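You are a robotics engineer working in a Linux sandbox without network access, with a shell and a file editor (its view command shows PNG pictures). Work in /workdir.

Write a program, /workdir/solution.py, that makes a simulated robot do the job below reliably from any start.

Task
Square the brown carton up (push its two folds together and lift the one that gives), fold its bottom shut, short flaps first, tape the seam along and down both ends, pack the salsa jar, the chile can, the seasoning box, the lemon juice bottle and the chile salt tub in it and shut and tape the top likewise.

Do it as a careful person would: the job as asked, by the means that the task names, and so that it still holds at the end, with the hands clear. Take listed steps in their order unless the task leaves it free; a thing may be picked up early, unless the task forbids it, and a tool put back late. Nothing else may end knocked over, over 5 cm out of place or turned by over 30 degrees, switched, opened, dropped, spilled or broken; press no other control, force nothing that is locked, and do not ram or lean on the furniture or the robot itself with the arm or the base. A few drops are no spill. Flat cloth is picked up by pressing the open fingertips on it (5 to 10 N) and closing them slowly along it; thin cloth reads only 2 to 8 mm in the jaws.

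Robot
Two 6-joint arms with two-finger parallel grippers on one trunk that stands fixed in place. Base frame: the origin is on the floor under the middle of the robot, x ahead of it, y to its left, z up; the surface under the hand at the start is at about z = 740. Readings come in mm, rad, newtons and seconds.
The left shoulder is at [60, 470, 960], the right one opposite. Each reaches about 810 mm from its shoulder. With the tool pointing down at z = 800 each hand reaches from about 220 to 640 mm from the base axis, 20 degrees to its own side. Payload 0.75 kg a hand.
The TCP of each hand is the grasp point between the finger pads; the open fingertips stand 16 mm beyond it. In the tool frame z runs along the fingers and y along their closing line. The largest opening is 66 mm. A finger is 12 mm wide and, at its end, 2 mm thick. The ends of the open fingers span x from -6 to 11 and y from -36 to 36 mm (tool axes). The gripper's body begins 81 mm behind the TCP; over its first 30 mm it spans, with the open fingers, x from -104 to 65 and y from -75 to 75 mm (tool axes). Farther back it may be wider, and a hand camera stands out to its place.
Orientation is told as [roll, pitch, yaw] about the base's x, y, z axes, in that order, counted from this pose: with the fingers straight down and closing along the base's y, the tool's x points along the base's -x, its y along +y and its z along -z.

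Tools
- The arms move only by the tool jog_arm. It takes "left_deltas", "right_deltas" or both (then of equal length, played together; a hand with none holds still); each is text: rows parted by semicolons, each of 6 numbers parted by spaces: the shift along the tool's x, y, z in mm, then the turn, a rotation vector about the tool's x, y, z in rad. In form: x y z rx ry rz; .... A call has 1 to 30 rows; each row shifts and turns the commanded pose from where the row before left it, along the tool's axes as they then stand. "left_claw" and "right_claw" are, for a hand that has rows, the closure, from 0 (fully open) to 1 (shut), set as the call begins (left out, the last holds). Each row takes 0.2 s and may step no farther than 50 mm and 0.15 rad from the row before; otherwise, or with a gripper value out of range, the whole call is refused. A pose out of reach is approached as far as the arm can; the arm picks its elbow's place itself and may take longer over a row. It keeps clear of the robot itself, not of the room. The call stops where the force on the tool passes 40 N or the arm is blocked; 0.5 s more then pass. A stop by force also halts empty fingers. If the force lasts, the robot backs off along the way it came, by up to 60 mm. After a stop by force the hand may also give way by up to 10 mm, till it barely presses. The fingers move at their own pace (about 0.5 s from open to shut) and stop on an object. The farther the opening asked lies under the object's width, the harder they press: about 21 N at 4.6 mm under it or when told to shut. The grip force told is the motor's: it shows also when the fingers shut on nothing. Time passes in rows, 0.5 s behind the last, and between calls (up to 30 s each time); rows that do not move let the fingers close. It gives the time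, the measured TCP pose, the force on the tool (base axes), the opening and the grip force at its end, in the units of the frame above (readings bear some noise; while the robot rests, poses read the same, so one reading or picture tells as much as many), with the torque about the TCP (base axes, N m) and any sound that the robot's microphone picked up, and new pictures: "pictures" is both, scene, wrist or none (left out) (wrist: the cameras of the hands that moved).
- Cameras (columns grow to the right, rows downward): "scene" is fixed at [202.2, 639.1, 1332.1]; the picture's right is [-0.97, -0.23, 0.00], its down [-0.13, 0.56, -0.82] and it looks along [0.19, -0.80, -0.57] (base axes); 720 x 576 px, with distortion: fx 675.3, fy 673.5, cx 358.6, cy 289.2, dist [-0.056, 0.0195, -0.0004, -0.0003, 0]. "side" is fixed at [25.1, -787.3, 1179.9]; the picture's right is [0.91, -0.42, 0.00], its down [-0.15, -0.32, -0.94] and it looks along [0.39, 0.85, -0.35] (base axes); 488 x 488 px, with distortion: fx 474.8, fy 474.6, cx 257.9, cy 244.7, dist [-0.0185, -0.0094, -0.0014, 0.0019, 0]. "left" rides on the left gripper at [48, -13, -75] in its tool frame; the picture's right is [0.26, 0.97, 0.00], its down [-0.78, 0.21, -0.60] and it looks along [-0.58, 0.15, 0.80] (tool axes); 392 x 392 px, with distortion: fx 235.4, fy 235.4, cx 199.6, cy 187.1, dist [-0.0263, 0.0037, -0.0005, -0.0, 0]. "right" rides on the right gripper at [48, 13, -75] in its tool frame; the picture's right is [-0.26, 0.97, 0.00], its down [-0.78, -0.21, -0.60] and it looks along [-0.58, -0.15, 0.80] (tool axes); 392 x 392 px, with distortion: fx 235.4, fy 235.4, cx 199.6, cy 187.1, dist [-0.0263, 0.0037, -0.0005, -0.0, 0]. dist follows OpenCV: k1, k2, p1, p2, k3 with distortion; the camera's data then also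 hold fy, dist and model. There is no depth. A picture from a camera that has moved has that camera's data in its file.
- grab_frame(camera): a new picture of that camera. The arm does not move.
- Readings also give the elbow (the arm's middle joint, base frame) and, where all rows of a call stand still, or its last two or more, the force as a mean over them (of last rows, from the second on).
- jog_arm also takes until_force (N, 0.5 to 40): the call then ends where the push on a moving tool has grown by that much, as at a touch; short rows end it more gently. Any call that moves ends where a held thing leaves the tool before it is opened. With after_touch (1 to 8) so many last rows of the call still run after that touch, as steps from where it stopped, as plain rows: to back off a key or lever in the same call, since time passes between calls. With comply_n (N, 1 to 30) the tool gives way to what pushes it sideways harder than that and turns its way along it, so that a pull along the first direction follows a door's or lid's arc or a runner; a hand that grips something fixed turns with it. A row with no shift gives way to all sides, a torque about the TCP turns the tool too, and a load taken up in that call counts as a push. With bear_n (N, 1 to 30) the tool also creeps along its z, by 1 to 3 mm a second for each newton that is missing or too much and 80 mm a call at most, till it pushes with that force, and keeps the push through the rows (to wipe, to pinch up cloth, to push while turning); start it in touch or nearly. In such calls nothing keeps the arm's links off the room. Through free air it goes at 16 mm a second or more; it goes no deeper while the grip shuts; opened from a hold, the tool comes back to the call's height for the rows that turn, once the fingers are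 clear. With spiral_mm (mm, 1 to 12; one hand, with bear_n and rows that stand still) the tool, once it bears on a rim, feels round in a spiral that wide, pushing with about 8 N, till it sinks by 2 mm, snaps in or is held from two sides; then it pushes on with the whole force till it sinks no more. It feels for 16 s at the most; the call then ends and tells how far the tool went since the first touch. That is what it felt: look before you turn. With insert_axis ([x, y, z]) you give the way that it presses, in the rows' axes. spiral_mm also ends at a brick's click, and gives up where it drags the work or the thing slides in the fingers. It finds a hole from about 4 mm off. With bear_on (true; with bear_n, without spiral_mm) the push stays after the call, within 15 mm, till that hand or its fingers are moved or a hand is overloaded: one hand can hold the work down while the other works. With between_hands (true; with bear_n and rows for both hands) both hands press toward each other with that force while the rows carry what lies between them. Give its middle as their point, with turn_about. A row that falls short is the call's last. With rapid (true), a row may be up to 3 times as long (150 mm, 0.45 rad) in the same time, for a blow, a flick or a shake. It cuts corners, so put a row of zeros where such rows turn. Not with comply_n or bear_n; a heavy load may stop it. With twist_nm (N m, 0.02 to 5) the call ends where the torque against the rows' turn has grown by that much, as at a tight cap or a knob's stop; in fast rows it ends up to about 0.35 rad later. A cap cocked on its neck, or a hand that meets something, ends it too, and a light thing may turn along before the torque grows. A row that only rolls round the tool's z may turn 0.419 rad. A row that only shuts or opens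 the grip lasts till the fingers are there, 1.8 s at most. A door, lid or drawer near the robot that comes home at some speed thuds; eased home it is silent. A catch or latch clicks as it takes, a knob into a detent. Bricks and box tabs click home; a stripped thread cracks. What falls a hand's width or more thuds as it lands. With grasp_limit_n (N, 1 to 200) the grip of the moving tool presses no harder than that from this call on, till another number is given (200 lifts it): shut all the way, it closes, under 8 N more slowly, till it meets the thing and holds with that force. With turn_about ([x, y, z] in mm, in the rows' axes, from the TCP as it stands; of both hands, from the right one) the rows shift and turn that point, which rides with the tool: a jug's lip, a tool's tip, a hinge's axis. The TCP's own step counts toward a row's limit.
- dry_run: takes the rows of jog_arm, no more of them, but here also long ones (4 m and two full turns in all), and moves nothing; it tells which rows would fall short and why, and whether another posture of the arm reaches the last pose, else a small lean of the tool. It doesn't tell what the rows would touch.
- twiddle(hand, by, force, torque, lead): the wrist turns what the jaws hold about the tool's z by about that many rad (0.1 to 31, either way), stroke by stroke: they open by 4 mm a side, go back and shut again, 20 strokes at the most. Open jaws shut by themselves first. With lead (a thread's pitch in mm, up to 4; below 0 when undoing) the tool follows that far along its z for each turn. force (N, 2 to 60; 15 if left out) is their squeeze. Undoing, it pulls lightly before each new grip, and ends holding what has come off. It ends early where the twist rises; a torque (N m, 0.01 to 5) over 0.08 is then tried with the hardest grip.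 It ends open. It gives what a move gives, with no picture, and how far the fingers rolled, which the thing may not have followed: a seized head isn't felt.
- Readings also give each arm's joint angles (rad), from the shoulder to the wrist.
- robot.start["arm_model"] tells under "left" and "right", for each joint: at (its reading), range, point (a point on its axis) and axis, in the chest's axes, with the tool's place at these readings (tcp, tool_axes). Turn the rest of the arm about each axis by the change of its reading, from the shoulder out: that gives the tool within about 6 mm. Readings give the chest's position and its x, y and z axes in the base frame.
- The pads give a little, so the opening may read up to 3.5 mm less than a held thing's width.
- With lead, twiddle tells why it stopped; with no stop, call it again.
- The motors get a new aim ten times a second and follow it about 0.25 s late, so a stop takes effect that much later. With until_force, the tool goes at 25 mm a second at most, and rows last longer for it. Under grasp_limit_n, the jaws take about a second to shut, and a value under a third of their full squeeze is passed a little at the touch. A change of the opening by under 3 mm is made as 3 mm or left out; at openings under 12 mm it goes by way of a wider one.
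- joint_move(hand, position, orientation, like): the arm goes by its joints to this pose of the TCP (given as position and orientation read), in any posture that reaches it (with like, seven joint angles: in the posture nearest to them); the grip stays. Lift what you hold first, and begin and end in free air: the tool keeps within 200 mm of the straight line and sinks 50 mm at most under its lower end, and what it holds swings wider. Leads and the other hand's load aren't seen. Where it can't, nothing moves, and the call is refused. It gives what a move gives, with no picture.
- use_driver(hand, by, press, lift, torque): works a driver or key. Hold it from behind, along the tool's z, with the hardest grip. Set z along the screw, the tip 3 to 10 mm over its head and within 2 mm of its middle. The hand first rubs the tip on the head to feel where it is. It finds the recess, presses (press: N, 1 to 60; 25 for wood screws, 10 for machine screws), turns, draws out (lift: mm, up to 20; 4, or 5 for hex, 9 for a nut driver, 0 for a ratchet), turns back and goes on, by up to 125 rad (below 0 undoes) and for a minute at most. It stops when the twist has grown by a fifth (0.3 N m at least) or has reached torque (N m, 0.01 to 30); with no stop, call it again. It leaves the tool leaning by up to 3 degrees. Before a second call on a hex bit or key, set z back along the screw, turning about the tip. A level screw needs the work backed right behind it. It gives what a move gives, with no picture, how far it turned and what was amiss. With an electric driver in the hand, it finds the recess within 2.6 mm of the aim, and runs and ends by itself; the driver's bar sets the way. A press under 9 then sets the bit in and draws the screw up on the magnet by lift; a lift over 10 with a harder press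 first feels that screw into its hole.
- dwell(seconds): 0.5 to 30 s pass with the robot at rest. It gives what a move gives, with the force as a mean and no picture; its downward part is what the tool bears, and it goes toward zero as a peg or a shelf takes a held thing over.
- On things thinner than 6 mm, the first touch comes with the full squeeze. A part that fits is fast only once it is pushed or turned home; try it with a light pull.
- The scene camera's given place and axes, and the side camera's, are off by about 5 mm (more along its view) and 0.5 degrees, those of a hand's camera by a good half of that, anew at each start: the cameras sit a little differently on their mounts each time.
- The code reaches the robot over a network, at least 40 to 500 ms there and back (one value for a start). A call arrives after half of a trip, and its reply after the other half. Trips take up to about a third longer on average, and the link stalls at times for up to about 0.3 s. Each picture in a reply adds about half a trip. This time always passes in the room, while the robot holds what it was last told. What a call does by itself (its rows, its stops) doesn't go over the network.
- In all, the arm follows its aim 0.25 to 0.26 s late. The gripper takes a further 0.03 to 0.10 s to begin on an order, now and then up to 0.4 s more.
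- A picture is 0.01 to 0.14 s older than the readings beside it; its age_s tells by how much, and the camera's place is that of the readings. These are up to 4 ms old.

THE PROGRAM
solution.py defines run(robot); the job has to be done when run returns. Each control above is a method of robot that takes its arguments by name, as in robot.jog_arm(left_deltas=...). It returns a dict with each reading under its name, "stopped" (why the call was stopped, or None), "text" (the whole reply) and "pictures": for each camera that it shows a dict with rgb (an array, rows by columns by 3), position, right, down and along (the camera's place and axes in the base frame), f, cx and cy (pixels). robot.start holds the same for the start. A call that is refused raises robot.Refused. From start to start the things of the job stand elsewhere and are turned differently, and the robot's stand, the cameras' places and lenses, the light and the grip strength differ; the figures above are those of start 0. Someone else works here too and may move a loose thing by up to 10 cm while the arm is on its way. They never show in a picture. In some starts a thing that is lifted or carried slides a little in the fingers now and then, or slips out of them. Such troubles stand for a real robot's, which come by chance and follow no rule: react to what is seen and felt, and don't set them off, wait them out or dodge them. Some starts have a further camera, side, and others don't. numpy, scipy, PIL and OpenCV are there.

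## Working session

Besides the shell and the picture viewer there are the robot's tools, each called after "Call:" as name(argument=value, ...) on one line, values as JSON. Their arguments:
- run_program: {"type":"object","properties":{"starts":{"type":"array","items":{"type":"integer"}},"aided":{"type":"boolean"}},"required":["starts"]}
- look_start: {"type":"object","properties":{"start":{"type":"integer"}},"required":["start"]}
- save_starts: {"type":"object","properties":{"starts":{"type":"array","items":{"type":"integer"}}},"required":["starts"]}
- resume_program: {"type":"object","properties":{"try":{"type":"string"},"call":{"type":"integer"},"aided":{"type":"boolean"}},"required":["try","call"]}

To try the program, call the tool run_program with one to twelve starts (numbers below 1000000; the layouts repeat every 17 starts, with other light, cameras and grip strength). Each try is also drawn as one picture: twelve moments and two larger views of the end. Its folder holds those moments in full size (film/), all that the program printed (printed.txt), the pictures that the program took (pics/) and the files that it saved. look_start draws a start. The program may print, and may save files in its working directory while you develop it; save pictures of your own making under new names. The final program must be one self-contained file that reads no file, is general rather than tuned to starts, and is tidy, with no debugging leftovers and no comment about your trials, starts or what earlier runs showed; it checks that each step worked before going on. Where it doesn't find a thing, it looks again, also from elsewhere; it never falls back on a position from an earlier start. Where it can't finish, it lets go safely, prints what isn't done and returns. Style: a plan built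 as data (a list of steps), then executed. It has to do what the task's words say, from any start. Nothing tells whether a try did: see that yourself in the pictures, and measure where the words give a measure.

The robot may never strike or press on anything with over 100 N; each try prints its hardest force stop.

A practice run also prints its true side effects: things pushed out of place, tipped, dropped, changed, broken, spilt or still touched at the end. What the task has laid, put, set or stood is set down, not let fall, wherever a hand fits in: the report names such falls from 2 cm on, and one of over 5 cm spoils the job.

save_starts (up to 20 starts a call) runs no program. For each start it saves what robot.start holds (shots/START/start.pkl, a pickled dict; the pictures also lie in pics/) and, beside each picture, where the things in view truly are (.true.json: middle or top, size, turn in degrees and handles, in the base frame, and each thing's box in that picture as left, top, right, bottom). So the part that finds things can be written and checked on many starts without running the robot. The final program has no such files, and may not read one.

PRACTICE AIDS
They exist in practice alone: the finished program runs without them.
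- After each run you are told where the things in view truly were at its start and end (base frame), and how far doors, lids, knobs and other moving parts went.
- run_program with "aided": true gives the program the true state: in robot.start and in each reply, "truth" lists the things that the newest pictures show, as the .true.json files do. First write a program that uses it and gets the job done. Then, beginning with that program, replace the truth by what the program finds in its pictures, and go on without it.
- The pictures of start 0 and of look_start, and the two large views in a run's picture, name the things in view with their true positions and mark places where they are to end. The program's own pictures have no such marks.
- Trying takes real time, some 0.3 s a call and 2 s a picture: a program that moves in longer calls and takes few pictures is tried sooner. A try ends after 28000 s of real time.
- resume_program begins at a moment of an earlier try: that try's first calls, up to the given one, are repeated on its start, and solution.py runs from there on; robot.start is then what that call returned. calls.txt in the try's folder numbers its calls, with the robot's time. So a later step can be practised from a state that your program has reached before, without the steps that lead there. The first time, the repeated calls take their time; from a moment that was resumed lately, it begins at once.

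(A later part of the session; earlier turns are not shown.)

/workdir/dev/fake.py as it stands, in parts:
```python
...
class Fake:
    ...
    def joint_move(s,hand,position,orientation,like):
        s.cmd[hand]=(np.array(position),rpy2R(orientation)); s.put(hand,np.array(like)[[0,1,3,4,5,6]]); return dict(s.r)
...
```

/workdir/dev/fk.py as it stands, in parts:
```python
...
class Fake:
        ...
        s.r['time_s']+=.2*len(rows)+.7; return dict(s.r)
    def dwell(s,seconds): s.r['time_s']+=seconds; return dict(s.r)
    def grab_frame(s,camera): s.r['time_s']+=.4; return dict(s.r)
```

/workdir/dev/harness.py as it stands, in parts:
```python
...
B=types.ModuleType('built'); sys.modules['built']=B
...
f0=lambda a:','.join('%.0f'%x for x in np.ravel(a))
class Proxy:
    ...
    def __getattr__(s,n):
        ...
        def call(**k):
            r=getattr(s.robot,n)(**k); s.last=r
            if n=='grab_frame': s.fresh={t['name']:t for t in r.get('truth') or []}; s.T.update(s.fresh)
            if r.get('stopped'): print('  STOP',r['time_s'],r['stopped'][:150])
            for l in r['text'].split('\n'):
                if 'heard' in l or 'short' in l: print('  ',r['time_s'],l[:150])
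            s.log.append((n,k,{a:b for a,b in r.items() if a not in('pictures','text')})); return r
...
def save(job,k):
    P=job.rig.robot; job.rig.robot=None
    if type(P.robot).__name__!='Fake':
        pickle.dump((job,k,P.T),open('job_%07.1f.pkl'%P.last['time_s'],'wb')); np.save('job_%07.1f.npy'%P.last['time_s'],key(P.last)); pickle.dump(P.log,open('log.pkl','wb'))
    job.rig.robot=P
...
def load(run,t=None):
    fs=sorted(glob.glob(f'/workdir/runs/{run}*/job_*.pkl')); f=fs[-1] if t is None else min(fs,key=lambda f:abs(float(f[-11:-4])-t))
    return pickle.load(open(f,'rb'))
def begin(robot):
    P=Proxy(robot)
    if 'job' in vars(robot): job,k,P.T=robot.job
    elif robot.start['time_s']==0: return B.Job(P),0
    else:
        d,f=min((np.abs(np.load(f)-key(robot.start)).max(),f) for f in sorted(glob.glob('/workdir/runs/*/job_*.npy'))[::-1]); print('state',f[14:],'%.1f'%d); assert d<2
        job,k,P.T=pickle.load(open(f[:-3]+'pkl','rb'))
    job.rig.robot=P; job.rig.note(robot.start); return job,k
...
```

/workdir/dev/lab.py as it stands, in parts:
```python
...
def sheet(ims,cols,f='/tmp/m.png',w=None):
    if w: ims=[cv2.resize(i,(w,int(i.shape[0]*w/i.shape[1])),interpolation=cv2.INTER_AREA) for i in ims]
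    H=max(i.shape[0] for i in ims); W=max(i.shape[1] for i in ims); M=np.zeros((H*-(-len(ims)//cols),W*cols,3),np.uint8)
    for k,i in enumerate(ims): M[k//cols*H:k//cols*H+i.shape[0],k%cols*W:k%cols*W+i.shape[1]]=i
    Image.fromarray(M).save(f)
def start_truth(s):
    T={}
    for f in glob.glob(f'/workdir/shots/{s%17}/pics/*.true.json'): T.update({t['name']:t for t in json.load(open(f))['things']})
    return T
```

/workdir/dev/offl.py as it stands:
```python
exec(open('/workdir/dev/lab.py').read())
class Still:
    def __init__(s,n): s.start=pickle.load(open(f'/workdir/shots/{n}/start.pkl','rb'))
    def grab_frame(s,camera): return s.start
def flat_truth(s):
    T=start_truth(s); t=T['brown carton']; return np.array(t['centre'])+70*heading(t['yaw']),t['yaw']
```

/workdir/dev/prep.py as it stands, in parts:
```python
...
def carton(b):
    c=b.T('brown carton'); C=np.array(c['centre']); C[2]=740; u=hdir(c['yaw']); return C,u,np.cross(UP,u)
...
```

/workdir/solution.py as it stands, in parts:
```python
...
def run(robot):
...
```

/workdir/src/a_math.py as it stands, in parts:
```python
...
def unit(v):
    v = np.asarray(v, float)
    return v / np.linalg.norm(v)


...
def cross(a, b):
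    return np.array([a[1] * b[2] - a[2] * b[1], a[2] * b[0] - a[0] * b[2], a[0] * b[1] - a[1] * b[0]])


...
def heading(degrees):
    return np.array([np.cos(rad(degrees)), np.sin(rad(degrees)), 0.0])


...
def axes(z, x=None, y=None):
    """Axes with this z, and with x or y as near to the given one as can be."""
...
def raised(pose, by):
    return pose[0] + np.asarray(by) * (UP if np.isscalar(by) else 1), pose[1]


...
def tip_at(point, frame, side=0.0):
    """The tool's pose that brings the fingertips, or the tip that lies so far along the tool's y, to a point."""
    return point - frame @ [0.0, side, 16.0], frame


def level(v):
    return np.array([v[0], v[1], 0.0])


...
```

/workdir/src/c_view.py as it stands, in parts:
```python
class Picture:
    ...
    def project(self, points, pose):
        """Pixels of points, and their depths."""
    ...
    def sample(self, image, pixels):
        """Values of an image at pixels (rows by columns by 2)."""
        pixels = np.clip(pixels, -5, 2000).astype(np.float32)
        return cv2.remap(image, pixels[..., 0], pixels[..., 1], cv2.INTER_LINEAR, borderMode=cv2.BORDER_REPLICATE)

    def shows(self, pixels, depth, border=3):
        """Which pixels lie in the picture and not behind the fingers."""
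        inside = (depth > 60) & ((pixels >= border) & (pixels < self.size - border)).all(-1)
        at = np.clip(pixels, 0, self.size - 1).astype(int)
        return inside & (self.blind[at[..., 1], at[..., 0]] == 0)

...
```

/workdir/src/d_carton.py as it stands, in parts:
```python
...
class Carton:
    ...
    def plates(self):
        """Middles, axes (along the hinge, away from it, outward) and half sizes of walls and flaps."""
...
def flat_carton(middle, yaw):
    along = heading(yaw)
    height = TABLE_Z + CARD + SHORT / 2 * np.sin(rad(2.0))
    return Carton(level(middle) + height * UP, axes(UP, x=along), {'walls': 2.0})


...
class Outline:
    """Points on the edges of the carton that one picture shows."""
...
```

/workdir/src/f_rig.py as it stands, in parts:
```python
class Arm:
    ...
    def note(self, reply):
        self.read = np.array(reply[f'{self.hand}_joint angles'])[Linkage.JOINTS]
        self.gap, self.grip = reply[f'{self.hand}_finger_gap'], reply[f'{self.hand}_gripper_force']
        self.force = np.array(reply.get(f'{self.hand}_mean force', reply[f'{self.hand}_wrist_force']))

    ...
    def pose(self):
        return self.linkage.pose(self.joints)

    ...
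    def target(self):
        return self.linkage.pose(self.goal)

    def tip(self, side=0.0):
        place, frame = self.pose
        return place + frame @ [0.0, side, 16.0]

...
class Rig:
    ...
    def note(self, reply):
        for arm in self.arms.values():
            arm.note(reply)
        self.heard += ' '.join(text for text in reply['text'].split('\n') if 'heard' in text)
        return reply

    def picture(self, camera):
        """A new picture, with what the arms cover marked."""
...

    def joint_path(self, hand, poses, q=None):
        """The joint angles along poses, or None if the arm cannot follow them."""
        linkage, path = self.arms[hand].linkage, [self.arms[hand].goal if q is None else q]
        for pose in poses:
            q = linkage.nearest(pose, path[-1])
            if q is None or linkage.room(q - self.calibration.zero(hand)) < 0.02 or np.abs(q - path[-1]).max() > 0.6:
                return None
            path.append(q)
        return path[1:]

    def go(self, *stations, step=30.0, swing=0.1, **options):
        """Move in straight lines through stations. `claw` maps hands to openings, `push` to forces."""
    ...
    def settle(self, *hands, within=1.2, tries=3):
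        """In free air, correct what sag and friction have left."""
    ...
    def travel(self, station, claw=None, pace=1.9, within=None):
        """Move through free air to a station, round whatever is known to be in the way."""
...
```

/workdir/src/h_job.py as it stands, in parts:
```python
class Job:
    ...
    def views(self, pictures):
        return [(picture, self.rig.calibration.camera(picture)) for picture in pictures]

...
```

Call:
run_program(starts=[7,0], aided=true)

```text
start 7: the program crashed; ended at 62 s after 32 calls; force stops 0; side effects: none; picture: runs/072_start7/film.png
truly, at the start (base frame, mm): brown carton middle [315.0, 75.0, 742.0], turned -90.0 degrees; salsa jar middle [417.0, 287.0, 778.0], turned 28.0 degrees; brown carton inside top [268.0, 75.0, 813.0], turned -90.0 degrees; chile can middle [499.0, 32.0, 770.0], turned 83.0 degrees; seasoning box middle [526.0, 219.0, 779.0], turned 67.0 degrees; lemon juice bottle middle [474.0, -83.0, 782.0], turned -48.0 degrees; chile salt tub middle [490.0, -160.0, 781.0], turned -90.0 degrees; brown carton back wall middle [315.0, -65.0, 751.0], turned to 178.0 degrees (shut 90.0, open 0.0); brown carton back top flap middle [404.0, -65.0, 751.0], turned to 0.0 degrees (shut 90.0, open 0.0); brown carton back bottom flap middle [226.0, -65.0, 751.0], turned to 0.0 degrees (shut 90.0, open 0.0); red tape gun middle [356.0, -283.0, 769.0], turned 5.0 degrees; brown carton front top flap middle [404.0, 75.0, 742.0], turned to 0.0 degrees (shut 90.0, open 0.0); brown carton left wall middle [315.0, 110.0, 748.0], turned to 2.0 degrees (shut 90.0, open 0.0); brown carton left top flap middle [400.0, 110.0, 748.0], turned to 0.0 degrees (shut 90.0, open 0.0); brown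 carton front bottom flap middle [226.0, 75.0, 742.0], turned to 0.0 degrees (shut 90.0, open 0.0); brown carton left bottom flap middle [230.0, 110.0, 748.0], turned to 0.0 degrees (shut 90.0, open 0.0)
truly, at the end (base frame, mm): brown carton middle [315.0, 75.0, 742.0], turned -90.0 degrees; salsa jar middle [417.0, 287.0, 778.0], turned 28.0 degrees; brown carton inside top [268.0, 75.0, 813.0], turned -90.0 degrees; chile can middle [499.0, 32.0, 770.0], turned 83.0 degrees; seasoning box middle [526.0, 219.0, 779.0], turned 67.0 degrees; lemon juice bottle middle [474.0, -83.0, 782.0], turned -48.0 degrees; chile salt tub middle [490.0, -160.0, 781.0], turned -90.0 degrees; red tape gun middle [356.0, -283.0, 769.0], turned 5.0 degrees; tall press post middle [230.0, -581.0, 790.0], turned -90.0 degrees; press lever middle [399.0, -513.0, 751.0], turned -90.0 degrees; brown carton left bottom flap middle [230.0, 110.0, 748.0], turned to 0.0 degrees (shut 90.0, open 0.0); brown carton left wall middle [315.0, 110.0, 748.0], turned to 2.0 degrees (shut 90.0, open 0.0); brown carton right bottom flap middle [230.0, -100.0, 744.0], turned to -0.0 degrees (shut 90.0, open 0.0); brown carton left top flap middle [400.0, 110.0, 748.0], turned to 0.0 degrees (shut 90.0, open 0.0); brown carton back wall middle [315.0, -65.0, 751.0], turned to 178.0 degrees (shut 90.0, open 0.0); brown carton right top flap middle [400.0, -100.0, 744.0], turned to -0.0 degrees (shut 90.0, open 0.0)
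truly, parts that move: brown carton back wall turns from 90 (shut) to 0 (open) degrees: 178 at the start, 178 to 178 on the way, 178 at the end; brown carton back top flap turns from 90 (shut) to 0 (open) degrees: 0 at the start, 0 to 0 on the way, 0 at the end; brown carton back bottom flap turns from 90 (shut) to 0 (open) degrees: 0 at the start, 0 to 0 on the way, 0 at the end; brown carton front top flap turns from 90 (shut) to 0 (open) degrees: 0 at the start, 0 to 0 on the way, 0 at the end; brown carton left wall turns from 90 (shut) to 0 (open) degrees: 2 at the start, 2 to 2 on the way, 2 at the end; brown carton left top flap turns from 90 (shut) to 0 (open) degrees: 0 at the start, 0 to 0 on the way, 0 at the end; brown carton front bottom flap turns from 90 (shut) to 0 (open) degrees: 0 at the start, 0 to 0 on the way, 0 at the end; brown carton left bottom flap turns from 90 (shut) to 0 (open) degrees: 0 at the start, 0 to 0 on the way, 0 at the end
Traceback (most recent call last):
  File "solution.py", line 5, in run
    if not steps(job,k): return
           ~~~~~^^^^^^^
  File "/workdir/dev/harness.py", line 63, in steps
    save(job,i+1); truth(job,f"== {i} {name} ({P.last['time_s']-t0:.0f}s, cpu {time.process_time()-c0:.0f}) t={P.last['time_s']}"); belief(job)
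    ~~~~^^^^^^^^^
  File "/workdir/dev/harness.py", line 26, in save
    pickle.dump((job,k,P.T),open('job_%07.1f.pkl'%P.last['time_s'],'wb')); np.save('job_%07.1f.npy'%P.last['time_s'],key(P.last)); pickle.dump(P.log,open('log.pkl','wb'))
                                                  ~~~~~~^^^^^^^^^^
KeyError: 'time_s'

start 0: the program crashed; ended at 56 s after 32 calls; force stops 0; side effects: none; picture: runs/072_start0/film.png
truly, at the start (base frame, mm): brown carton middle [344.0, -85.0, 742.0], turned -122.0 degrees; salsa jar middle [342.0, 190.0, 778.0], turned 100.0 degrees; brown carton inside top [304.0, -60.0, 813.0], turned -122.0 degrees; chile can middle [251.0, 164.0, 770.0], turned -148.0 degrees; seasoning box middle [386.0, 105.0, 779.0], turned 142.0 degrees; lemon juice bottle middle [493.0, 44.0, 782.0], turned 34.0 degrees; chile salt tub middle [582.0, -267.0, 781.0], turned -111.0 degrees; brown carton back top flap middle [346.0, -251.0, 751.0], turned to 0.0 degrees (shut 90.0, open 0.0); brown carton back wall middle [271.0, -204.0, 751.0], turned to 178.0 degrees (shut 90.0, open 0.0); brown carton right top flap middle [324.0, -279.0, 744.0], turned to -0.0 degrees (shut 90.0, open 0.0); brown carton front top flap middle [420.0, -132.0, 742.0], turned to 0.0 degrees (shut 90.0, open 0.0); brown carton right wall middle [252.0, -234.0, 744.0], turned to 2.0 degrees (shut 90.0, open 0.0); red tape gun middle [356.0, -383.0, 769.0], turned 5.0 degrees; brown carton left top flap middle [435.0, -100.0, 748.0], turned to 0.0 degrees (shut 90.0, open 0.0); brown carton left wall middle [363.0, -55.0, 748.0], turned to 2.0 degrees (shut 90.0, open 0.0); brown carton back bottom flap middle [195.0, -157.0, 751.0], turned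 to 0.0 degrees (shut 90.0, open 0.0)
truly, at the end (base frame, mm): salsa jar middle [342.0, 190.0, 778.0], turned 100.0 degrees; brown carton inside top [304.0, -60.0, 813.0], turned -122.0 degrees; chile can middle [251.0, 164.0, 770.0], turned -148.0 degrees; seasoning box middle [386.0, 105.0, 779.0], turned 142.0 degrees; lemon juice bottle middle [493.0, 44.0, 782.0], turned 34.0 degrees; chile salt tub middle [582.0, -267.0, 781.0], turned -111.0 degrees; red tape gun middle [356.0, -383.0, 769.0], turned 5.0 degrees; brown carton right top flap middle [324.0, -279.0, 744.0], turned to -0.0 degrees (shut 90.0, open 0.0); brown carton back top flap middle [346.0, -251.0, 751.0], turned to 0.0 degrees (shut 90.0, open 0.0); brown carton right wall middle [252.0, -234.0, 744.0], turned to 2.0 degrees (shut 90.0, open 0.0); brown carton back wall middle [271.0, -204.0, 751.0], turned to 178.0 degrees (shut 90.0, open 0.0); brown carton back bottom flap middle [195.0, -157.0, 751.0], turned to 0.0 degrees (shut 90.0, open 0.0); white pit collar middle [441.0, 430.0, 749.0], turned -90.0 degrees; yellow pit collar middle [391.0, 515.0, 749.0], turned -90.0 degrees; bamboo stake middle [592.0, 370.0, 852.0], turned -90.0 degrees; brown carton front top flap middle [420.0, -132.0, 742.0], turned to 0.0 degrees (shut 90.0, open 0.0)
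truly, parts that move: brown carton back top flap turns from 90 (shut) to 0 (open) degrees: 0 at the start, 0 to 0 on the way, 0 at the end; brown carton back wall turns from 90 (shut) to 0 (open) degrees: 178 at the start, 178 to 178 on the way, 178 at the end; brown carton right top flap turns from 90 (shut) to 0 (open) degrees: -0 at the start, -0 to -0 on the way, -0 at the end; brown carton front top flap turns from 90 (shut) to 0 (open) degrees: 0 at the start, 0 to 0 on the way, 0 at the end; brown carton right wall turns from 90 (shut) to 0 (open) degrees: 2 at the start, 2 to 2 on the way, 2 at the end; brown carton left top flap turns from 90 (shut) to 0 (open) degrees: 0 at the start, 0 to 0 on the way, 0 at the end; brown carton left wall turns from 90 (shut) to 0 (open) degrees: 2 at the start, 2 to 2 on the way, 2 at the end; brown carton back bottom flap turns from 90 (shut) to 0 (open) degrees: 0 at the start, 0 to 0 on the way, 0 at the end
Traceback (most recent call last):
  File "solution.py", line 5, in run
    if not steps(job,k): return
           ~~~~~^^^^^^^
  File "/workdir/dev/harness.py", line 63, in steps
    save(job,i+1); truth(job,f"== {i} {name} ({P.last['time_s']-t0:.0f}s, cpu {time.process_time()-c0:.0f}) t={P.last['time_s']}"); belief(job)
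    ~~~~^^^^^^^^^
  File "/workdir/dev/harness.py", line 26, in save
    pickle.dump((job,k,P.T),open('job_%07.1f.pkl'%P.last['time_s'],'wb')); np.save('job_%07.1f.npy'%P.last['time_s'],key(P.last)); pickle.dump(P.log,open('log.pkl','wb'))
                                                  ~~~~~~^^^^^^^^^^
KeyError: 'time_s'
```

```bash
cd /workdir; sed -i "s/r=getattr(s.robot,n)(\*\*k); s.last=r/r=getattr(s.robot,n)(**k); s.last=r if 'time_s' in r else s.last/; s/r\['text'\].split/r.get('text','').split/" dev/harness.py; sed -i "s/def grab_frame(s,camera): s.r\['time_s'\]+=.4; return dict(s.r)/def grab_frame(s,camera): s.r['time_s']+=.4; return dict(pictures=s.r['pictures'])/" dev/fk.py; timeout 100 python3 - <<'EOF'
exec(open('/workdir/dev/fk.py').read())
B.Fit=type('F',(),dict(__init__=lambda s,*a:setattr(s,'carton',flat_carton([315,5,0],-90)),from_afar=lambda s:s,score=lambda s:1,keep=lambda s:0))
Fake.__name__='Fake'
F=Fake(7); F.start['truth']=[]
import solution
try: solution.run(F)
except KeyError as e: print('key',e)
EOF
```

```text
== 0 find the carton (50s, cpu 3) t=50.49999999999999 t=50 
   belief C 315,75,742 y-90 up [ 0. -0.  1.] a=2 
left [0. 0. 0. 0. 0. 0. 0. 0. 0. 0. 0. 0.] [[ -0.6 -15.7  -6.2   0.6  -0.7   0.9]
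 [  1.    1.    1.    1.    1.    1. ]]
right [0. 0. 0. 0. 0. 0. 0. 0. 0. 0. 0. 0.] [[ -0.6 -15.7  -6.3   0.6  -0.7   1. ]
 [  1.    1.    1.    1.    1.    1. ]]
key 'brown carton'
```

Call:
run_program(starts=[7,0], aided=true)

```text
start 7: the program crashed; ended at 61 s after 32 calls; force stops 0; side effects: none; picture: runs/073_start7/film.png
truly, at the start (base frame, mm): brown carton middle [315.0, 75.0, 742.0], turned -90.0 degrees; salsa jar middle [417.0, 287.0, 778.0], turned 28.0 degrees; brown carton inside top [268.0, 75.0, 813.0], turned -90.0 degrees; chile can middle [499.0, 32.0, 770.0], turned 83.0 degrees; seasoning box middle [526.0, 219.0, 779.0], turned 67.0 degrees; lemon juice bottle middle [474.0, -83.0, 782.0], turned -48.0 degrees; chile salt tub middle [490.0, -160.0, 781.0], turned -90.0 degrees; brown carton back wall middle [315.0, -65.0, 751.0], turned to 178.0 degrees (shut 90.0, open 0.0); brown carton back top flap middle [404.0, -65.0, 751.0], turned to 0.0 degrees (shut 90.0, open 0.0); brown carton back bottom flap middle [226.0, -65.0, 751.0], turned to 0.0 degrees (shut 90.0, open 0.0); red tape gun middle [356.0, -283.0, 769.0], turned 5.0 degrees; brown carton front top flap middle [404.0, 75.0, 742.0], turned to 0.0 degrees (shut 90.0, open 0.0); brown carton left wall middle [315.0, 110.0, 748.0], turned to 2.0 degrees (shut 90.0, open 0.0); brown carton left top flap middle [400.0, 110.0, 748.0], turned to 0.0 degrees (shut 90.0, open 0.0); brown carton front bottom flap middle [226.0, 75.0, 742.0], turned to 0.0 degrees (shut 90.0, open 0.0); brown carton left bottom flap middle [230.0, 110.0, 748.0], turned to 0.0 degrees (shut 90.0, open 0.0)
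truly, at the end (base frame, mm): brown carton middle [315.0, 75.0, 742.0], turned -90.0 degrees; salsa jar middle [417.0, 287.0, 778.0], turned 28.0 degrees; brown carton inside top [268.0, 75.0, 813.0], turned -90.0 degrees; chile can middle [499.0, 32.0, 770.0], turned 83.0 degrees; seasoning box middle [526.0, 219.0, 779.0], turned 67.0 degrees; lemon juice bottle middle [474.0, -83.0, 782.0], turned -48.0 degrees; chile salt tub middle [490.0, -160.0, 781.0], turned -90.0 degrees; red tape gun middle [356.0, -283.0, 769.0], turned 5.0 degrees; tall press post middle [230.0, -581.0, 790.0], turned -90.0 degrees; press lever middle [399.0, -513.0, 751.0], turned -90.0 degrees; brown carton left bottom flap middle [230.0, 110.0, 748.0], turned to 0.0 degrees (shut 90.0, open 0.0); brown carton left wall middle [315.0, 110.0, 748.0], turned to 2.0 degrees (shut 90.0, open 0.0); brown carton right bottom flap middle [230.0, -100.0, 744.0], turned to -0.0 degrees (shut 90.0, open 0.0); brown carton left top flap middle [400.0, 110.0, 748.0], turned to 0.0 degrees (shut 90.0, open 0.0); brown carton back wall middle [315.0, -65.0, 751.0], turned to 178.0 degrees (shut 90.0, open 0.0); brown carton right top flap middle [400.0, -100.0, 744.0], turned to -0.0 degrees (shut 90.0, open 0.0)
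truly, parts that move: brown carton back wall turns from 90 (shut) to 0 (open) degrees: 178 at the start, 178 to 178 on the way, 178 at the end; brown carton back top flap turns from 90 (shut) to 0 (open) degrees: 0 at the start, 0 to 0 on the way, 0 at the end; brown carton back bottom flap turns from 90 (shut) to 0 (open) degrees: 0 at the start, 0 to 0 on the way, 0 at the end; brown carton front top flap turns from 90 (shut) to 0 (open) degrees: 0 at the start, 0 to 0 on the way, 0 at the end; brown carton left wall turns from 90 (shut) to 0 (open) degrees: 2 at the start, 2 to 2 on the way, 2 at the end; brown carton left top flap turns from 90 (shut) to 0 (open) degrees: 0 at the start, 0 to 0 on the way, 0 at the end; brown carton front bottom flap turns from 90 (shut) to 0 (open) degrees: 0 at the start, 0 to 0 on the way, 0 at the end; brown carton left bottom flap turns from 90 (shut) to 0 (open) degrees: 0 at the start, 0 to 0 on the way, 0 at the end
== 0 find the carton (61s, cpu 6) t=60.8 t=61 C 315,75,742 y-90 t0 a=2
   belief C 307,71,742 y-90 up [0. 0. 1.] a=2 
left [-6.2 -5.7  2.  50.3 19.6  8.4 -0.3  1.5  7.2 -0.6  0.3  0.1] [[-7.2 -9.2 -4.1  4.7 -1.4 -9. ]
 [ 1.4  3.6  5.2  7.5  1.6  6.5]]
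right [  5.3  12.8 -11.1 -45.2  78.8  30.9   0.4  -0.9   1.4  -0.7   2.4   2.6] [[ -7.6  -7.   -9.3  -2.5  -3.9 -10.5]
 [  4.1   8.2   6.8   3.1   3.4   1.4]]
truth [315.0, 75.0, 742.0] -90.0
Traceback (most recent call last):
  File "solution.py", line 12, in run
    a=job.arms[h]; rig.travel({h:st(800)[h]},claw={h:0}); o=f'{h} lean {lean} err {f0(a.pose[0]-a.target[0])}'
                   ~~~~~~~~~~^^^^^^^^^^^^^^^^^^^^^^^^^^^
  File "/workdir/src/f_rig.py", line 234, in travel
    paths = {hand: self.route(hand, pose, gaps[hand], pace, self.obstacles() + others[hand]) for hand, pose in station.items()}
                   ~~~~~~~~~~^^^^^^^^^^^^^^^^^^^^^^^^^^^^^^^^^^^^^^^^^^^^^^^^^^^^^^^^^^^^^^^
  File "/workdir/src/f_rig.py", line 228, in route
    raise Trouble(f'no free way for the {hand} hand')
built.Trouble: no free way for the right hand

start 0: the program crashed; ended at 55 s after 32 calls; force stops 0; side effects: none; picture: runs/073_start0/film.png
truly, at the start (base frame, mm): brown carton middle [344.0, -85.0, 742.0], turned -122.0 degrees; salsa jar middle [342.0, 190.0, 778.0], turned 100.0 degrees; brown carton inside top [304.0, -60.0, 813.0], turned -122.0 degrees; chile can middle [251.0, 164.0, 770.0], turned -148.0 degrees; seasoning box middle [386.0, 105.0, 779.0], turned 142.0 degrees; lemon juice bottle middle [493.0, 44.0, 782.0], turned 34.0 degrees; chile salt tub middle [582.0, -267.0, 781.0], turned -111.0 degrees; brown carton back top flap middle [346.0, -251.0, 751.0], turned to 0.0 degrees (shut 90.0, open 0.0); brown carton back wall middle [271.0, -204.0, 751.0], turned to 178.0 degrees (shut 90.0, open 0.0); brown carton right top flap middle [324.0, -279.0, 744.0], turned to -0.0 degrees (shut 90.0, open 0.0); brown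 carton front top flap middle [420.0, -132.0, 742.0], turned to 0.0 degrees (shut 90.0, open 0.0); brown carton right wall middle [252.0, -234.0, 744.0], turned to 2.0 degrees (shut 90.0, open 0.0); red tape gun middle [356.0, -383.0, 769.0], turned 5.0 degrees; brown carton left top flap middle [435.0, -100.0, 748.0], turned to 0.0 degrees (shut 90.0, open 0.0); brown carton left wall middle [363.0, -55.0, 748.0], turned to 2.0 degrees (shut 90.0, open 0.0); brown carton back bottom flap middle [195.0, -157.0, 751.0], turned to 0.0 degrees (shut 90.0, open 0.0)
truly, at the end (base frame, mm): brown carton middle [344.0, -85.0, 742.0], turned -122.0 degrees; salsa jar middle [342.0, 190.0, 778.0], turned 100.0 degrees; brown carton inside top [304.0, -60.0, 813.0], turned -122.0 degrees; chile can middle [251.0, 164.0, 770.0], turned -148.0 degrees; seasoning box middle [386.0, 105.0, 779.0], turned 142.0 degrees; lemon juice bottle middle [493.0, 44.0, 782.0], turned 34.0 degrees; chile salt tub middle [582.0, -267.0, 781.0], turned -111.0 degrees; red tape gun middle [356.0, -383.0, 769.0], turned 5.0 degrees; brown carton right top flap middle [324.0, -279.0, 744.0], turned to -0.0 degrees (shut 90.0, open 0.0); brown carton back top flap middle [346.0, -251.0, 751.0], turned to 0.0 degrees (shut 90.0, open 0.0); brown carton right wall middle [252.0, -234.0, 744.0], turned to 2.0 degrees (shut 90.0, open 0.0); brown carton back wall middle [271.0, -204.0, 751.0], turned to 178.0 degrees (shut 90.0, open 0.0); brown carton back bottom flap middle [195.0, -157.0, 751.0], turned to 0.0 degrees (shut 90.0, open 0.0); white pit collar middle [441.0, 430.0, 749.0], turned -90.0 degrees; yellow pit collar middle [391.0, 515.0, 749.0], turned -90.0 degrees; bamboo stake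 middle [592.0, 370.0, 852.0], turned -90.0 degrees
truly, parts that move: brown carton back top flap turns from 90 (shut) to 0 (open) degrees: 0 at the start, 0 to 0 on the way, 0 at the end; brown carton back wall turns from 90 (shut) to 0 (open) degrees: 178 at the start, 178 to 178 on the way, 178 at the end; brown carton right top flap turns from 90 (shut) to 0 (open) degrees: -0 at the start, -0 to -0 on the way, -0 at the end; brown carton front top flap turns from 90 (shut) to 0 (open) degrees: 0 at the start, 0 to 0 on the way, 0 at the end; brown carton right wall turns from 90 (shut) to 0 (open) degrees: 2 at the start, 2 to 2 on the way, 2 at the end; brown carton left top flap turns from 90 (shut) to 0 (open) degrees: 0 at the start, 0 to 0 on the way, 0 at the end; brown carton left wall turns from 90 (shut) to 0 (open) degrees: 2 at the start, 2 to 2 on the way, 2 at the end; brown carton back bottom flap turns from 90 (shut) to 0 (open) degrees: 0 at the start, 0 to 0 on the way, 0 at the end
== 0 find the carton (55s, cpu 5) t=54.9 t=55 C 344,-85,742 y-122 t0 a=2
   belief C 345,-87,742 y-122 up [0. 0. 1.] a=2 
left [-20.4  -2.3   3.   61.8  -4.8 -36.3   0.7   2.7  -1.2  -3.9   1.2   1.8] [[ -3.7 -11.6  -5.6   6.2   0.3  -9. ]
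 [  2.9   9.    9.2   4.2   5.7   3.3]]
right [  3.9  -9.3   3.5 -12.8   1.3  78.2   0.2  -0.1   0.4  -3.5   1.8   3.6] [[-3.3 -9.1 -8.5 -0.3  3.  -0.4]
 [ 2.7  5.5  6.7  7.4  4.7  6.8]]
truth [344.0, -85.0, 742.0] -122.0
Traceback (most recent call last):
  File "solution.py", line 12, in run
    a=job.arms[h]; rig.travel({h:st(800)[h]},claw={h:0}); o=f'{h} lean {lean} err {f0(a.pose[0]-a.target[0])}'
                   ~~~~~~~~~~^^^^^^^^^^^^^^^^^^^^^^^^^^^
  File "/workdir/src/f_rig.py", line 234, in travel
    paths = {hand: self.route(hand, pose, gaps[hand], pace, self.obstacles() + others[hand]) for hand, pose in station.items()}
                   ~~~~~~~~~~^^^^^^^^^^^^^^^^^^^^^^^^^^^^^^^^^^^^^^^^^^^^^^^^^^^^^^^^^^^^^^^
  File "/workdir/src/f_rig.py", line 228, in route
    raise Trouble(f'no free way for the {hand} hand')
built.Trouble: no free way for the right hand
```

```bash
cd /workdir; python3 - <<'EOF'
p='/workdir/src/f_rig.py'; s=open(p).read()
s=s.replace('''    def joint_path(''','''    def anchor(self, hand):
        """Rows only ever shift the robot's aim; this move by the joints sets it, so that it is known."""
        arm = self.arms[hand]
        told = arm.aim + arm.lag[:, 0] + arm.lag[:, 1] * arm.way
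        place, frame = arm.linkage.pose(told)
        angles = Rotation.from_matrix(frame @ TOOL_AT_REST).as_euler('xyz')
        self.note(self.robot.joint_move(hand=hand, position=place.tolist(), orientation=angles.tolist(),
                                        like=np.insert(told, 2, 0.0).tolist()))
        arm.told = told

    def joint_path(''')
open(p,'w').write(s)
p='/workdir/dev/fk.py'; s=open(p).read()
s=s.replace("    def dwell(","    def joint_move(s,**k): return dict(s.r)\n    def dwell(")
open(p,'w').write(s)
EOF
cat > solution.py <<'EOF'
import sys; sys.path.insert(0,'/workdir/dev')
from harness import *
def run(robot):
    job,k=begin(robot); rig=job.rig; rig.things.pop('unknown')
    for h in HANDS:
        a=job.arms[h]; a.lag=np.array([[0, 2.3], [-15, 10], [-7, 8], [0, 4], [0, 4], [0, 3.5]]) / 1000; t=rig.robot.last['time_s']; rig.anchor(h); print(h,rig.robot.last['time_s']-t,(a.told-a.read)*1e3,a.way)
    c=job.carton; u,v,_=c.frame.T
    P={'left':level(c.middle)-30*u+20*v,'right':level(c.middle)+70*u+20*v}
    for lean in(0,30):
        st=lambda z:{h:tip_at(P[h]+z*UP,axes(mix(-UP,-SIDE[h]*u,lean),x=-v)) for h in HANDS}
        for h in HANDS[::-1]:
            a=job.arms[h]; rig.travel({h:st(800)[h]},claw={h:0}); o=f'{h} lean {lean} err {f0(a.pose[0]-a.target[0])}'
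            rig.go({h:st(762)[h]},step=15); o+=f' {f0(a.pose[0]-a.target[0])}'; t=rig.robot.last['time_s']; rig.settle(h); o+=f" {f0(a.pose[0]-a.target[0])} ({rig.robot.last['time_s']-t:.1f}s) F{f0(a.force)}"
            for F in(4,12):
                rig.go({h:st(750)[h]},step=5,push={h:-F*UP}); d=a.tip()-P[h]; o+=f' | tip {d[0]:.1f} {d[1]:.1f} {d[2]:.1f} F{f0(a.force)}'
            print(o,f0(a.lag.T*1e3)); rig.go({h:st(800)[h]}); rig.travel({h:raised(st(900)[h],SIDE[h]*u*120)})
EOF
cat > dev/try.py <<'EOF'
"""kinematic dry run of solution.py from a saved job: python3 dev/try.py RUN [TIME]"""
exec(open('/workdir/dev/fk.py').read())
sys.path.insert(0,'/workdir'); os.chdir('/tmp')
run=sys.argv[1]; J=load(run,float(sys.argv[2]) if len(sys.argv)>2 else None); n=int(glob.glob(f'/workdir/runs/{run}*')[0].split('start')[1])
import solution
if hasattr(B,'Job') and hasattr(B.Job,'observe'): B.Job.observe=lambda s,*a,**k:None
solution.run(Fake(n,J))
EOF
timeout 100 python3 dev/try.py 073_start7; tail -3 runs/073_start7/calls.txt
```

```text
left 0.0 [  0.3 -27.2   7.8  -2.  -11.   -5.5] [ 1.  1. -1. -1.  1. -1.]
right 0.0 [ -6.    0.6 -18.1  -3.8  -9.2 -26.4] [ 1.  1. -1. -1.  1. -1.]
right lean 0 err 0,1,-1 -4,-4,-4 2,3,2 (2.7s) F1,1,1 | tip -2.8 -3.5 744.3 F1,1,1 | tip -6.3 -8.5 735.2 F1,1,1 4,-14,-16,-12,13,-11,2,10,4,1,3,2
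left lean 0 err 2,-2,-3 -3,5,-4 2,-3,2 (2.7s) F1,-1,1 | tip -2.6 4.0 743.8 F1,-1,1 | tip -6.0 9.5 733.6 F1,-1,1 1,-31,9,-3,-8,-2,2,10,4,4,5,3
right lean 30 err -4,3,-7 -1,2,0 0,-1,2 (2.7s) F1,1,1 | tip -2.3 -1.8 743.2 F1,1,1 | tip -6.8 -6.6 733.9 F1,1,1 2,-3,-24,-45,11,24,1,4,3,1,2,1
left lean 30 err -2,1,-7 0,0,-0 0,0,-0 (0.0s) F1,-1,1 | tip -0.8 1.1 746.1 F1,-1,1 | tip -5.2 6.6 735.6 F1,-1,1 1,-25,-1,6,-6,-16,1,7,4,5,3,3
30 53.0 s grab_frame
31 60.8 s jog_arm
32 61.1 s grab_frame
```

Call:
resume_program(try="073_start7", call=31, aided=true)

```text
start 7: the program ran to its end; ended at 113 s after 35 calls; force stops 0; side effects: none; picture: runs/074_start7/film.png
truly, at the start (base frame, mm): brown carton middle [315.0, 75.0, 742.0], turned -90.0 degrees; salsa jar middle [417.0, 287.0, 778.0], turned 28.0 degrees; brown carton inside top [268.0, 75.0, 813.0], turned -90.0 degrees; chile can middle [499.0, 32.0, 770.0], turned 83.0 degrees; seasoning box middle [526.0, 219.0, 779.0], turned 67.0 degrees; lemon juice bottle middle [474.0, -83.0, 782.0], turned -48.0 degrees; chile salt tub middle [490.0, -160.0, 781.0], turned -90.0 degrees; brown carton back wall middle [315.0, -65.0, 751.0], turned to 178.0 degrees (shut 90.0, open 0.0); brown carton back top flap middle [404.0, -65.0, 751.0], turned to 0.0 degrees (shut 90.0, open 0.0); brown carton back bottom flap middle [226.0, -65.0, 751.0], turned to 0.0 degrees (shut 90.0, open 0.0); red tape gun middle [356.0, -283.0, 769.0], turned 5.0 degrees; brown carton front top flap middle [404.0, 75.0, 742.0], turned to 0.0 degrees (shut 90.0, open 0.0); brown carton left wall middle [315.0, 110.0, 748.0], turned to 2.0 degrees (shut 90.0, open 0.0); brown carton left top flap middle [400.0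, 110.0, 748.0], turned to 0.0 degrees (shut 90.0, open 0.0); brown carton front bottom flap middle [226.0, 75.0, 742.0], turned to 0.0 degrees (shut 90.0, open 0.0); brown carton left bottom flap middle [230.0, 110.0, 748.0], turned to 0.0 degrees (shut 90.0, open 0.0)
truly, at the end (base frame, mm): brown carton middle [312.0, 76.0, 742.0], turned -90.0 degrees; salsa jar middle [417.0, 287.0, 778.0], turned 28.0 degrees; brown carton inside top [265.0, 76.0, 813.0], turned -90.0 degrees; chile can middle [499.0, 32.0, 770.0], turned 83.0 degrees; seasoning box middle [526.0, 219.0, 779.0], turned 67.0 degrees; lemon juice bottle middle [474.0, -83.0, 782.0], turned -48.0 degrees; chile salt tub middle [490.0, -160.0, 781.0], turned -90.0 degrees; red tape gun middle [356.0, -283.0, 769.0], turned 5.0 degrees; brown carton left wall middle [312.0, 111.0, 748.0], turned to 2.0 degrees (shut 90.0, open 0.0); brown carton left top flap middle [397.0, 112.0, 748.0], turned to 0.0 degrees (shut 90.0, open 0.0); brown carton right wall middle [314.0, -99.0, 744.0], turned to 2.0 degrees (shut 90.0, open 0.0); brown carton right top flap middle [399.0, -98.0, 744.0], turned to 0.0 degrees (shut 90.0, open 0.0); brown carton front top flap middle [401.0, 77.0, 742.0], turned to 0.0 degrees (shut 90.0, open 0.0); brown carton left bottom flap middle [227.0, 111.0, 748.0], turned to 0.0 degrees (shut 90.0, open 0.0); brown carton back wall middle [314.0, -64.0, 751.0], turned to 178.0 degrees (shut 90.0, open 0.0); brown carton right bottom flap middle [229.0, -99.0, 744.0], turned to 0.0 degrees (shut 90.0, open 0.0)
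truly, parts that move: brown carton back wall turns from 90 (shut) to 0 (open) degrees: 178 at the start, 178 to 178 on the way, 178 at the end; brown carton back top flap turns from 90 (shut) to 0 (open) degrees: 0 at the start, 0 to 0 on the way, 0 at the end; brown carton back bottom flap turns from 90 (shut) to 0 (open) degrees: 0 at the start, 0 to 0 on the way, 0 at the end; brown carton front top flap turns from 90 (shut) to 0 (open) degrees: 0 at the start, 0 to 0 on the way, 0 at the end; brown carton left wall turns from 90 (shut) to 0 (open) degrees: 2 at the start, 2 to 2 on the way, 2 at the end; brown carton left top flap turns from 90 (shut) to 0 (open) degrees: 0 at the start, 0 to 0 on the way, 0 at the end; brown carton front bottom flap turns from 90 (shut) to 0 (open) degrees: 0 at the start, 0 to 0 on the way, 0 at the end; brown carton left bottom flap turns from 90 (shut) to 0 (open) degrees: 0 at the start, 0 to 0 on the way, 0 at the end
state 073_start7/job_00060.8.npy 0.0
left 1.2000000000000028 [  0.3 -18.2  -0.2  -1.   -4.   -1.5] [ 1.  1. -1. -1.  1. -1.]
right 1.1000000000000014 [ -6.    0.6 -16.1  -3.8  -2.2  -9.4] [ 1.  1. -1. -1.  1. -1.]
right lean 0 err -0,1,1 -2,-0,0 -1,1,-0 (3.2s) F6,9,-3 | tip -3.1 -1.0 749.0 F-6,-9,12 | tip -3.3 -0.9 749.0 F-1,1,22 -1,-14,-6,1,-5,-1,2,10,8,4,4,3
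left lean 0 err -1,1,-1 1,1,-1 1,1,-0 (1.2s) F-6,12,2 | tip -0.2 -0.9 752.2 F-3,8,14 | tip 0.1 -0.7 752.7 F-7,12,22 3,-17,-9,-1,2,1,2,10,7,4,4,4
right lean 30 err 4,2,0 -1,2,1 1,-0,0 (2.1s) F-1,-1,-4 | tip 2.9 1.2 751.5 F-1,-1,5 | tip 2.6 1.4 749.9 F-4,-4,14 1,-18,-2,12,-4,-14,2,9,8,4,4,3
left lean 30 err 3,-3,0 1,0,2 1,1,-2 (3.3s) F6,-8,-6 | tip -0.5 -0.6 753.3 F-5,7,11 | tip -0.5 -1.3 753.4 F-8,9,18 -2,-23,-3,6,3,-12,3,9,7,5,4,4
```

```bash
cd /workdir
cat > /tmp/g0.py <<'EOF'
import sys; sys.path.insert(0,'/workdir/dev')
from harness import *
from PIL import Image
job,k,T=load('073_start0'); ims=[]
for p,pose in job.views(job.pictures):
    im=p.rgb.copy(); im[p.blind>0]//=2
    for x in Outline(p,pose,job.carton.plates()).pixels: cv2.circle(im,tuple(x.round().astype(int)),1,(0,255,255),-1)
    ims.append(cv2.resize(im,(330,330),interpolation=cv2.INTER_AREA))
ims=[ims[i] for i in(0,1,2,3,4,6,8,10,11,13,15,16)]
Image.fromarray(np.vstack([np.hstack(ims[i:i+4]) for i in(0,4,8)])).save('/tmp/m.png')
EOF
timeout 100 python3 /tmp/g0.py
```

```text
(no output)
```

View /tmp/m.png

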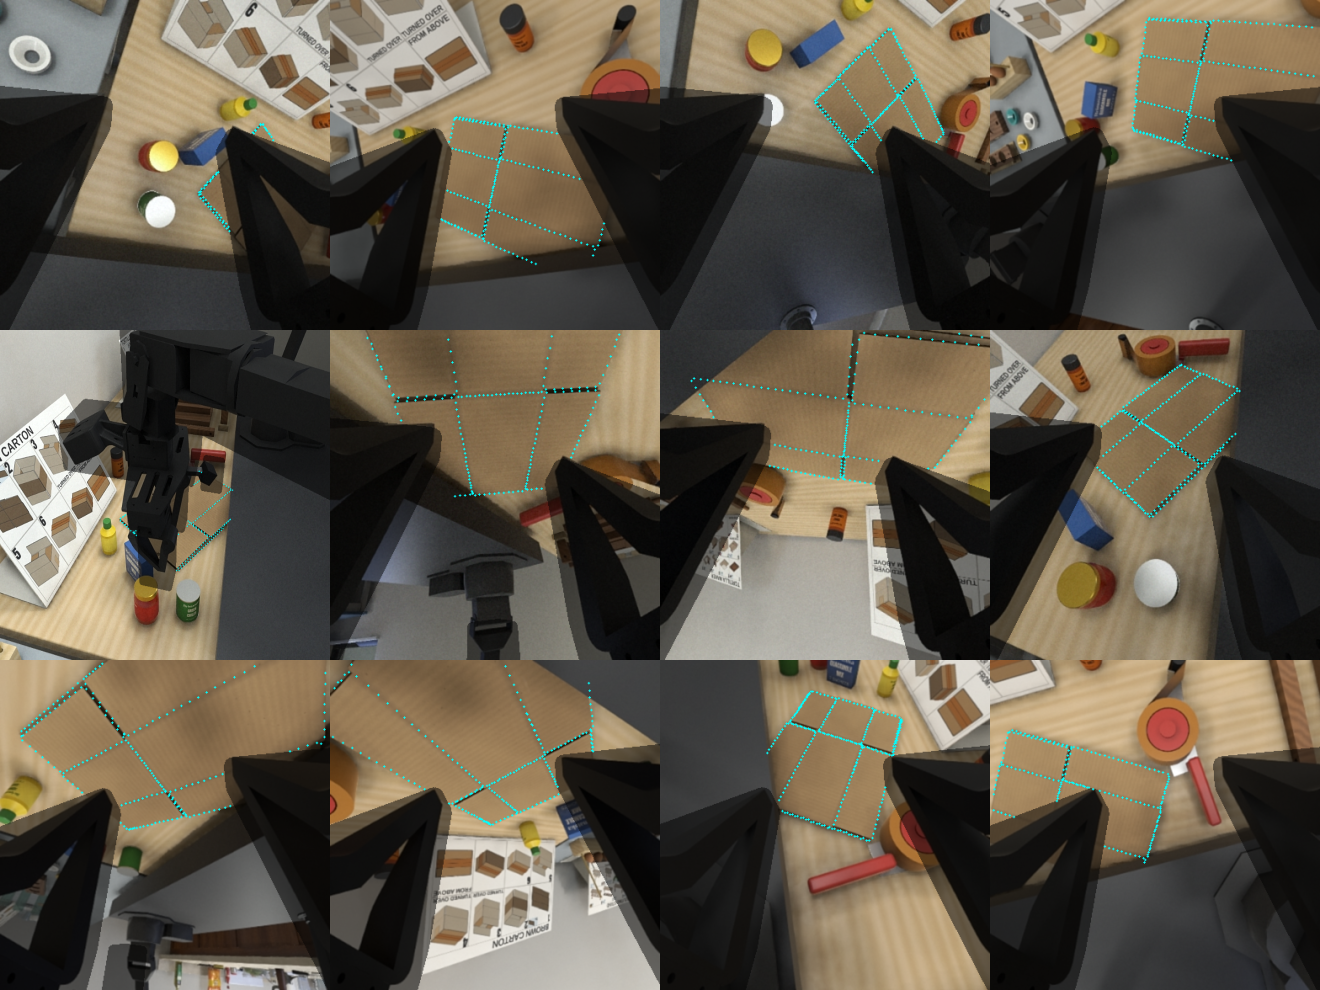

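```bash
cd /workdir; cat > /tmp/g1.py <<'EOF'
exec(open('/workdir/dev/offl.py').read())
np.set_printoptions(precision=2)
D={}
PARTS={'salsa jar':[('body',27,15,50),('lid',0,76,76)],'chile can':[('body',27,8,50),('lid',0,60,60)],'seasoning box':[('body',10,10,70),('lid',0,78,78)],'lemon juice bottle':[('body',20,10,45),('lid',0,80,82)],'chile salt tub':[('body',21,8,55),('lid',0,82,82)]}
crops=[]
for s in range(17):
    rig=Rig(Still(s)); T=start_truth(s); M,yaw=flat_truth(s)
    for c in('scene','side','left','right'):
        p=rig.picture(c); pose=p.told
        def col(P,ins=True):
            px,d=p.project(P,pose); ok=p.shows(px,d)
            return np.median(p.sample(p.tones,px[ok][None])[0],0) if ok.mean()>.6 else None
        G=np.array([M+a*heading(yaw)+b*heading(yaw+90) for a in range(-120,121,20) for b in range(-60,101,20)]); card=col(G)
        if card is None: continue
        D.setdefault('card',[]).append(card)
        if c in HANDS: continue
        for n,parts in PARTS.items():
            C=level(T[n]['centre'])+740*UP; to=unit(level(pose[0]-C))
            for k,r,z0,z1 in parts:
                P=np.array([C+r*mix(to,cross(UP,to),a)+z*UP for a in(-40,-20,0,20,40) for z in np.linspace(z0,z1,5)]); v=col(P)
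                if v is not None: D.setdefault(n+' '+k,[]).append(v-card*[1,0,0]); D.setdefault(n+' '+k+' rel',[]).append(v-card)
        g=T.get('red tape gun')
        if g:
            v=col(np.array([np.array(g['handles'][0])+[d,0,14] for d in range(-30,31,5)]))
            if v is not None: D.setdefault('handle',[]).append(v-card*[1,0,0])
            v=col(np.array([np.array(g['centre'])+[35,11.6,25]+46*heading(d) for d in range(0,360,20)]))
            if v is not None: D.setdefault('roll',[]).append(v-card*[1,0,0])
            v=col(np.array([np.array(g['centre'])+[35,11.6,27]+22*heading(d) for d in range(0,360,20)]))
            if v is not None: D.setdefault('hub',[]).append(v-card*[1,0,0])
for k,v in D.items():
    if 'rel' not in k: print('%-26s'%k,len(v),*[np.percentile(np.array(v)[:,i],[10,25,50,75,90]) for i in range(3)])
for s in (7,3,13):
    rig=Rig(Still(s)); T=start_truth(s); p=rig.picture('side')
    for n in PARTS:
        px,d=p.project(np.array(T[n]['centre']),p.told); k=d/p.focal[0]/0.5
        crops.append(cv2.warpAffine(p.rgb,np.array([[k,0,100-k*px[0]],[0,k,120-k*px[1]]]),(200,240),flags=cv2.INTER_CUBIC))
sheet(crops,5)
EOF
timeout 200 python3 /tmp/g1.py
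```

```text
card                       46 [4.74 4.76 4.83 4.91 4.99] [0.19 0.22 0.24 0.27 0.28] [0.32 0.36 0.38 0.4  0.42]
salsa jar body             31 [-0.9  -0.85 -0.74 -0.64 -0.54] [0.77 0.98 1.11 1.15 1.2 ] [0.27 0.31 0.37 0.41 0.43]
salsa jar lid              29 [-0.35 -0.3  -0.24 -0.09  0.08] [0.19 0.2  0.23 0.26 0.28] [0.59 0.68 0.91 0.97 1.03]
chile can body             30 [-0.86 -0.83 -0.72 -0.54 -0.36] [-0.45 -0.42 -0.36 -0.25 -0.19] [0.37 0.66 0.73 0.78 0.83]
chile can lid              30 [0.05 0.09 0.19 0.28 0.37] [0.02 0.03 0.05 0.08 0.09] [0.07 0.08 0.11 0.15 0.16]
seasoning box body         33 [-0.6  -0.4  -0.22 -0.17 -0.09] [-0.24 -0.19 -0.06 -0.    0.04] [-0.32 -0.26 -0.09 -0.02  0.03]
seasoning box lid          32 [-0.26 -0.16 -0.12 -0.09 -0.02] [-0.32 -0.31 -0.28 -0.24 -0.23] [-0.39 -0.35 -0.33 -0.3  -0.28]
lemon juice bottle body    33 [-0.29 -0.23 -0.14 -0.02  0.08] [0.12 0.16 0.18 0.2  0.22] [0.86 0.96 0.99 1.03 1.05]
lemon juice bottle lid     30 [-0.66 -0.48 -0.33 -0.18 -0.14] [-0.5  -0.44 -0.38 -0.21 -0.03] [0.52 0.6  0.68 0.74 0.83]
chile salt tub body        31 [-0.62 -0.58 -0.49 -0.39 -0.29] [0.49 0.57 0.66 0.68 0.7 ] [0.67 0.8  0.96 1.02 1.03]
chile salt tub lid         29 [-0.68 -0.59 -0.55 -0.44 -0.35] [0.01 0.03 0.06 0.08 0.11] [0.01 0.04 0.07 0.1  0.14]
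handle                     5 [-0.48 -0.3  -0.11  0.04  0.14] [0.4  0.43 0.61 0.83 0.91] [0.15 0.18 0.19 0.28 0.29]
roll                       7 [-0.29 -0.23 -0.18 -0.14 -0.08] [0.37 0.4  0.42 0.44 0.48] [0.48 0.55 0.75 0.78 0.79]
hub                        7 [-0.32 -0.28 -0.25 -0.21 -0.15] [0.74 0.85 0.93 0.98 1.  ] [0.14 0.22 0.25 0.3  0.34]
```

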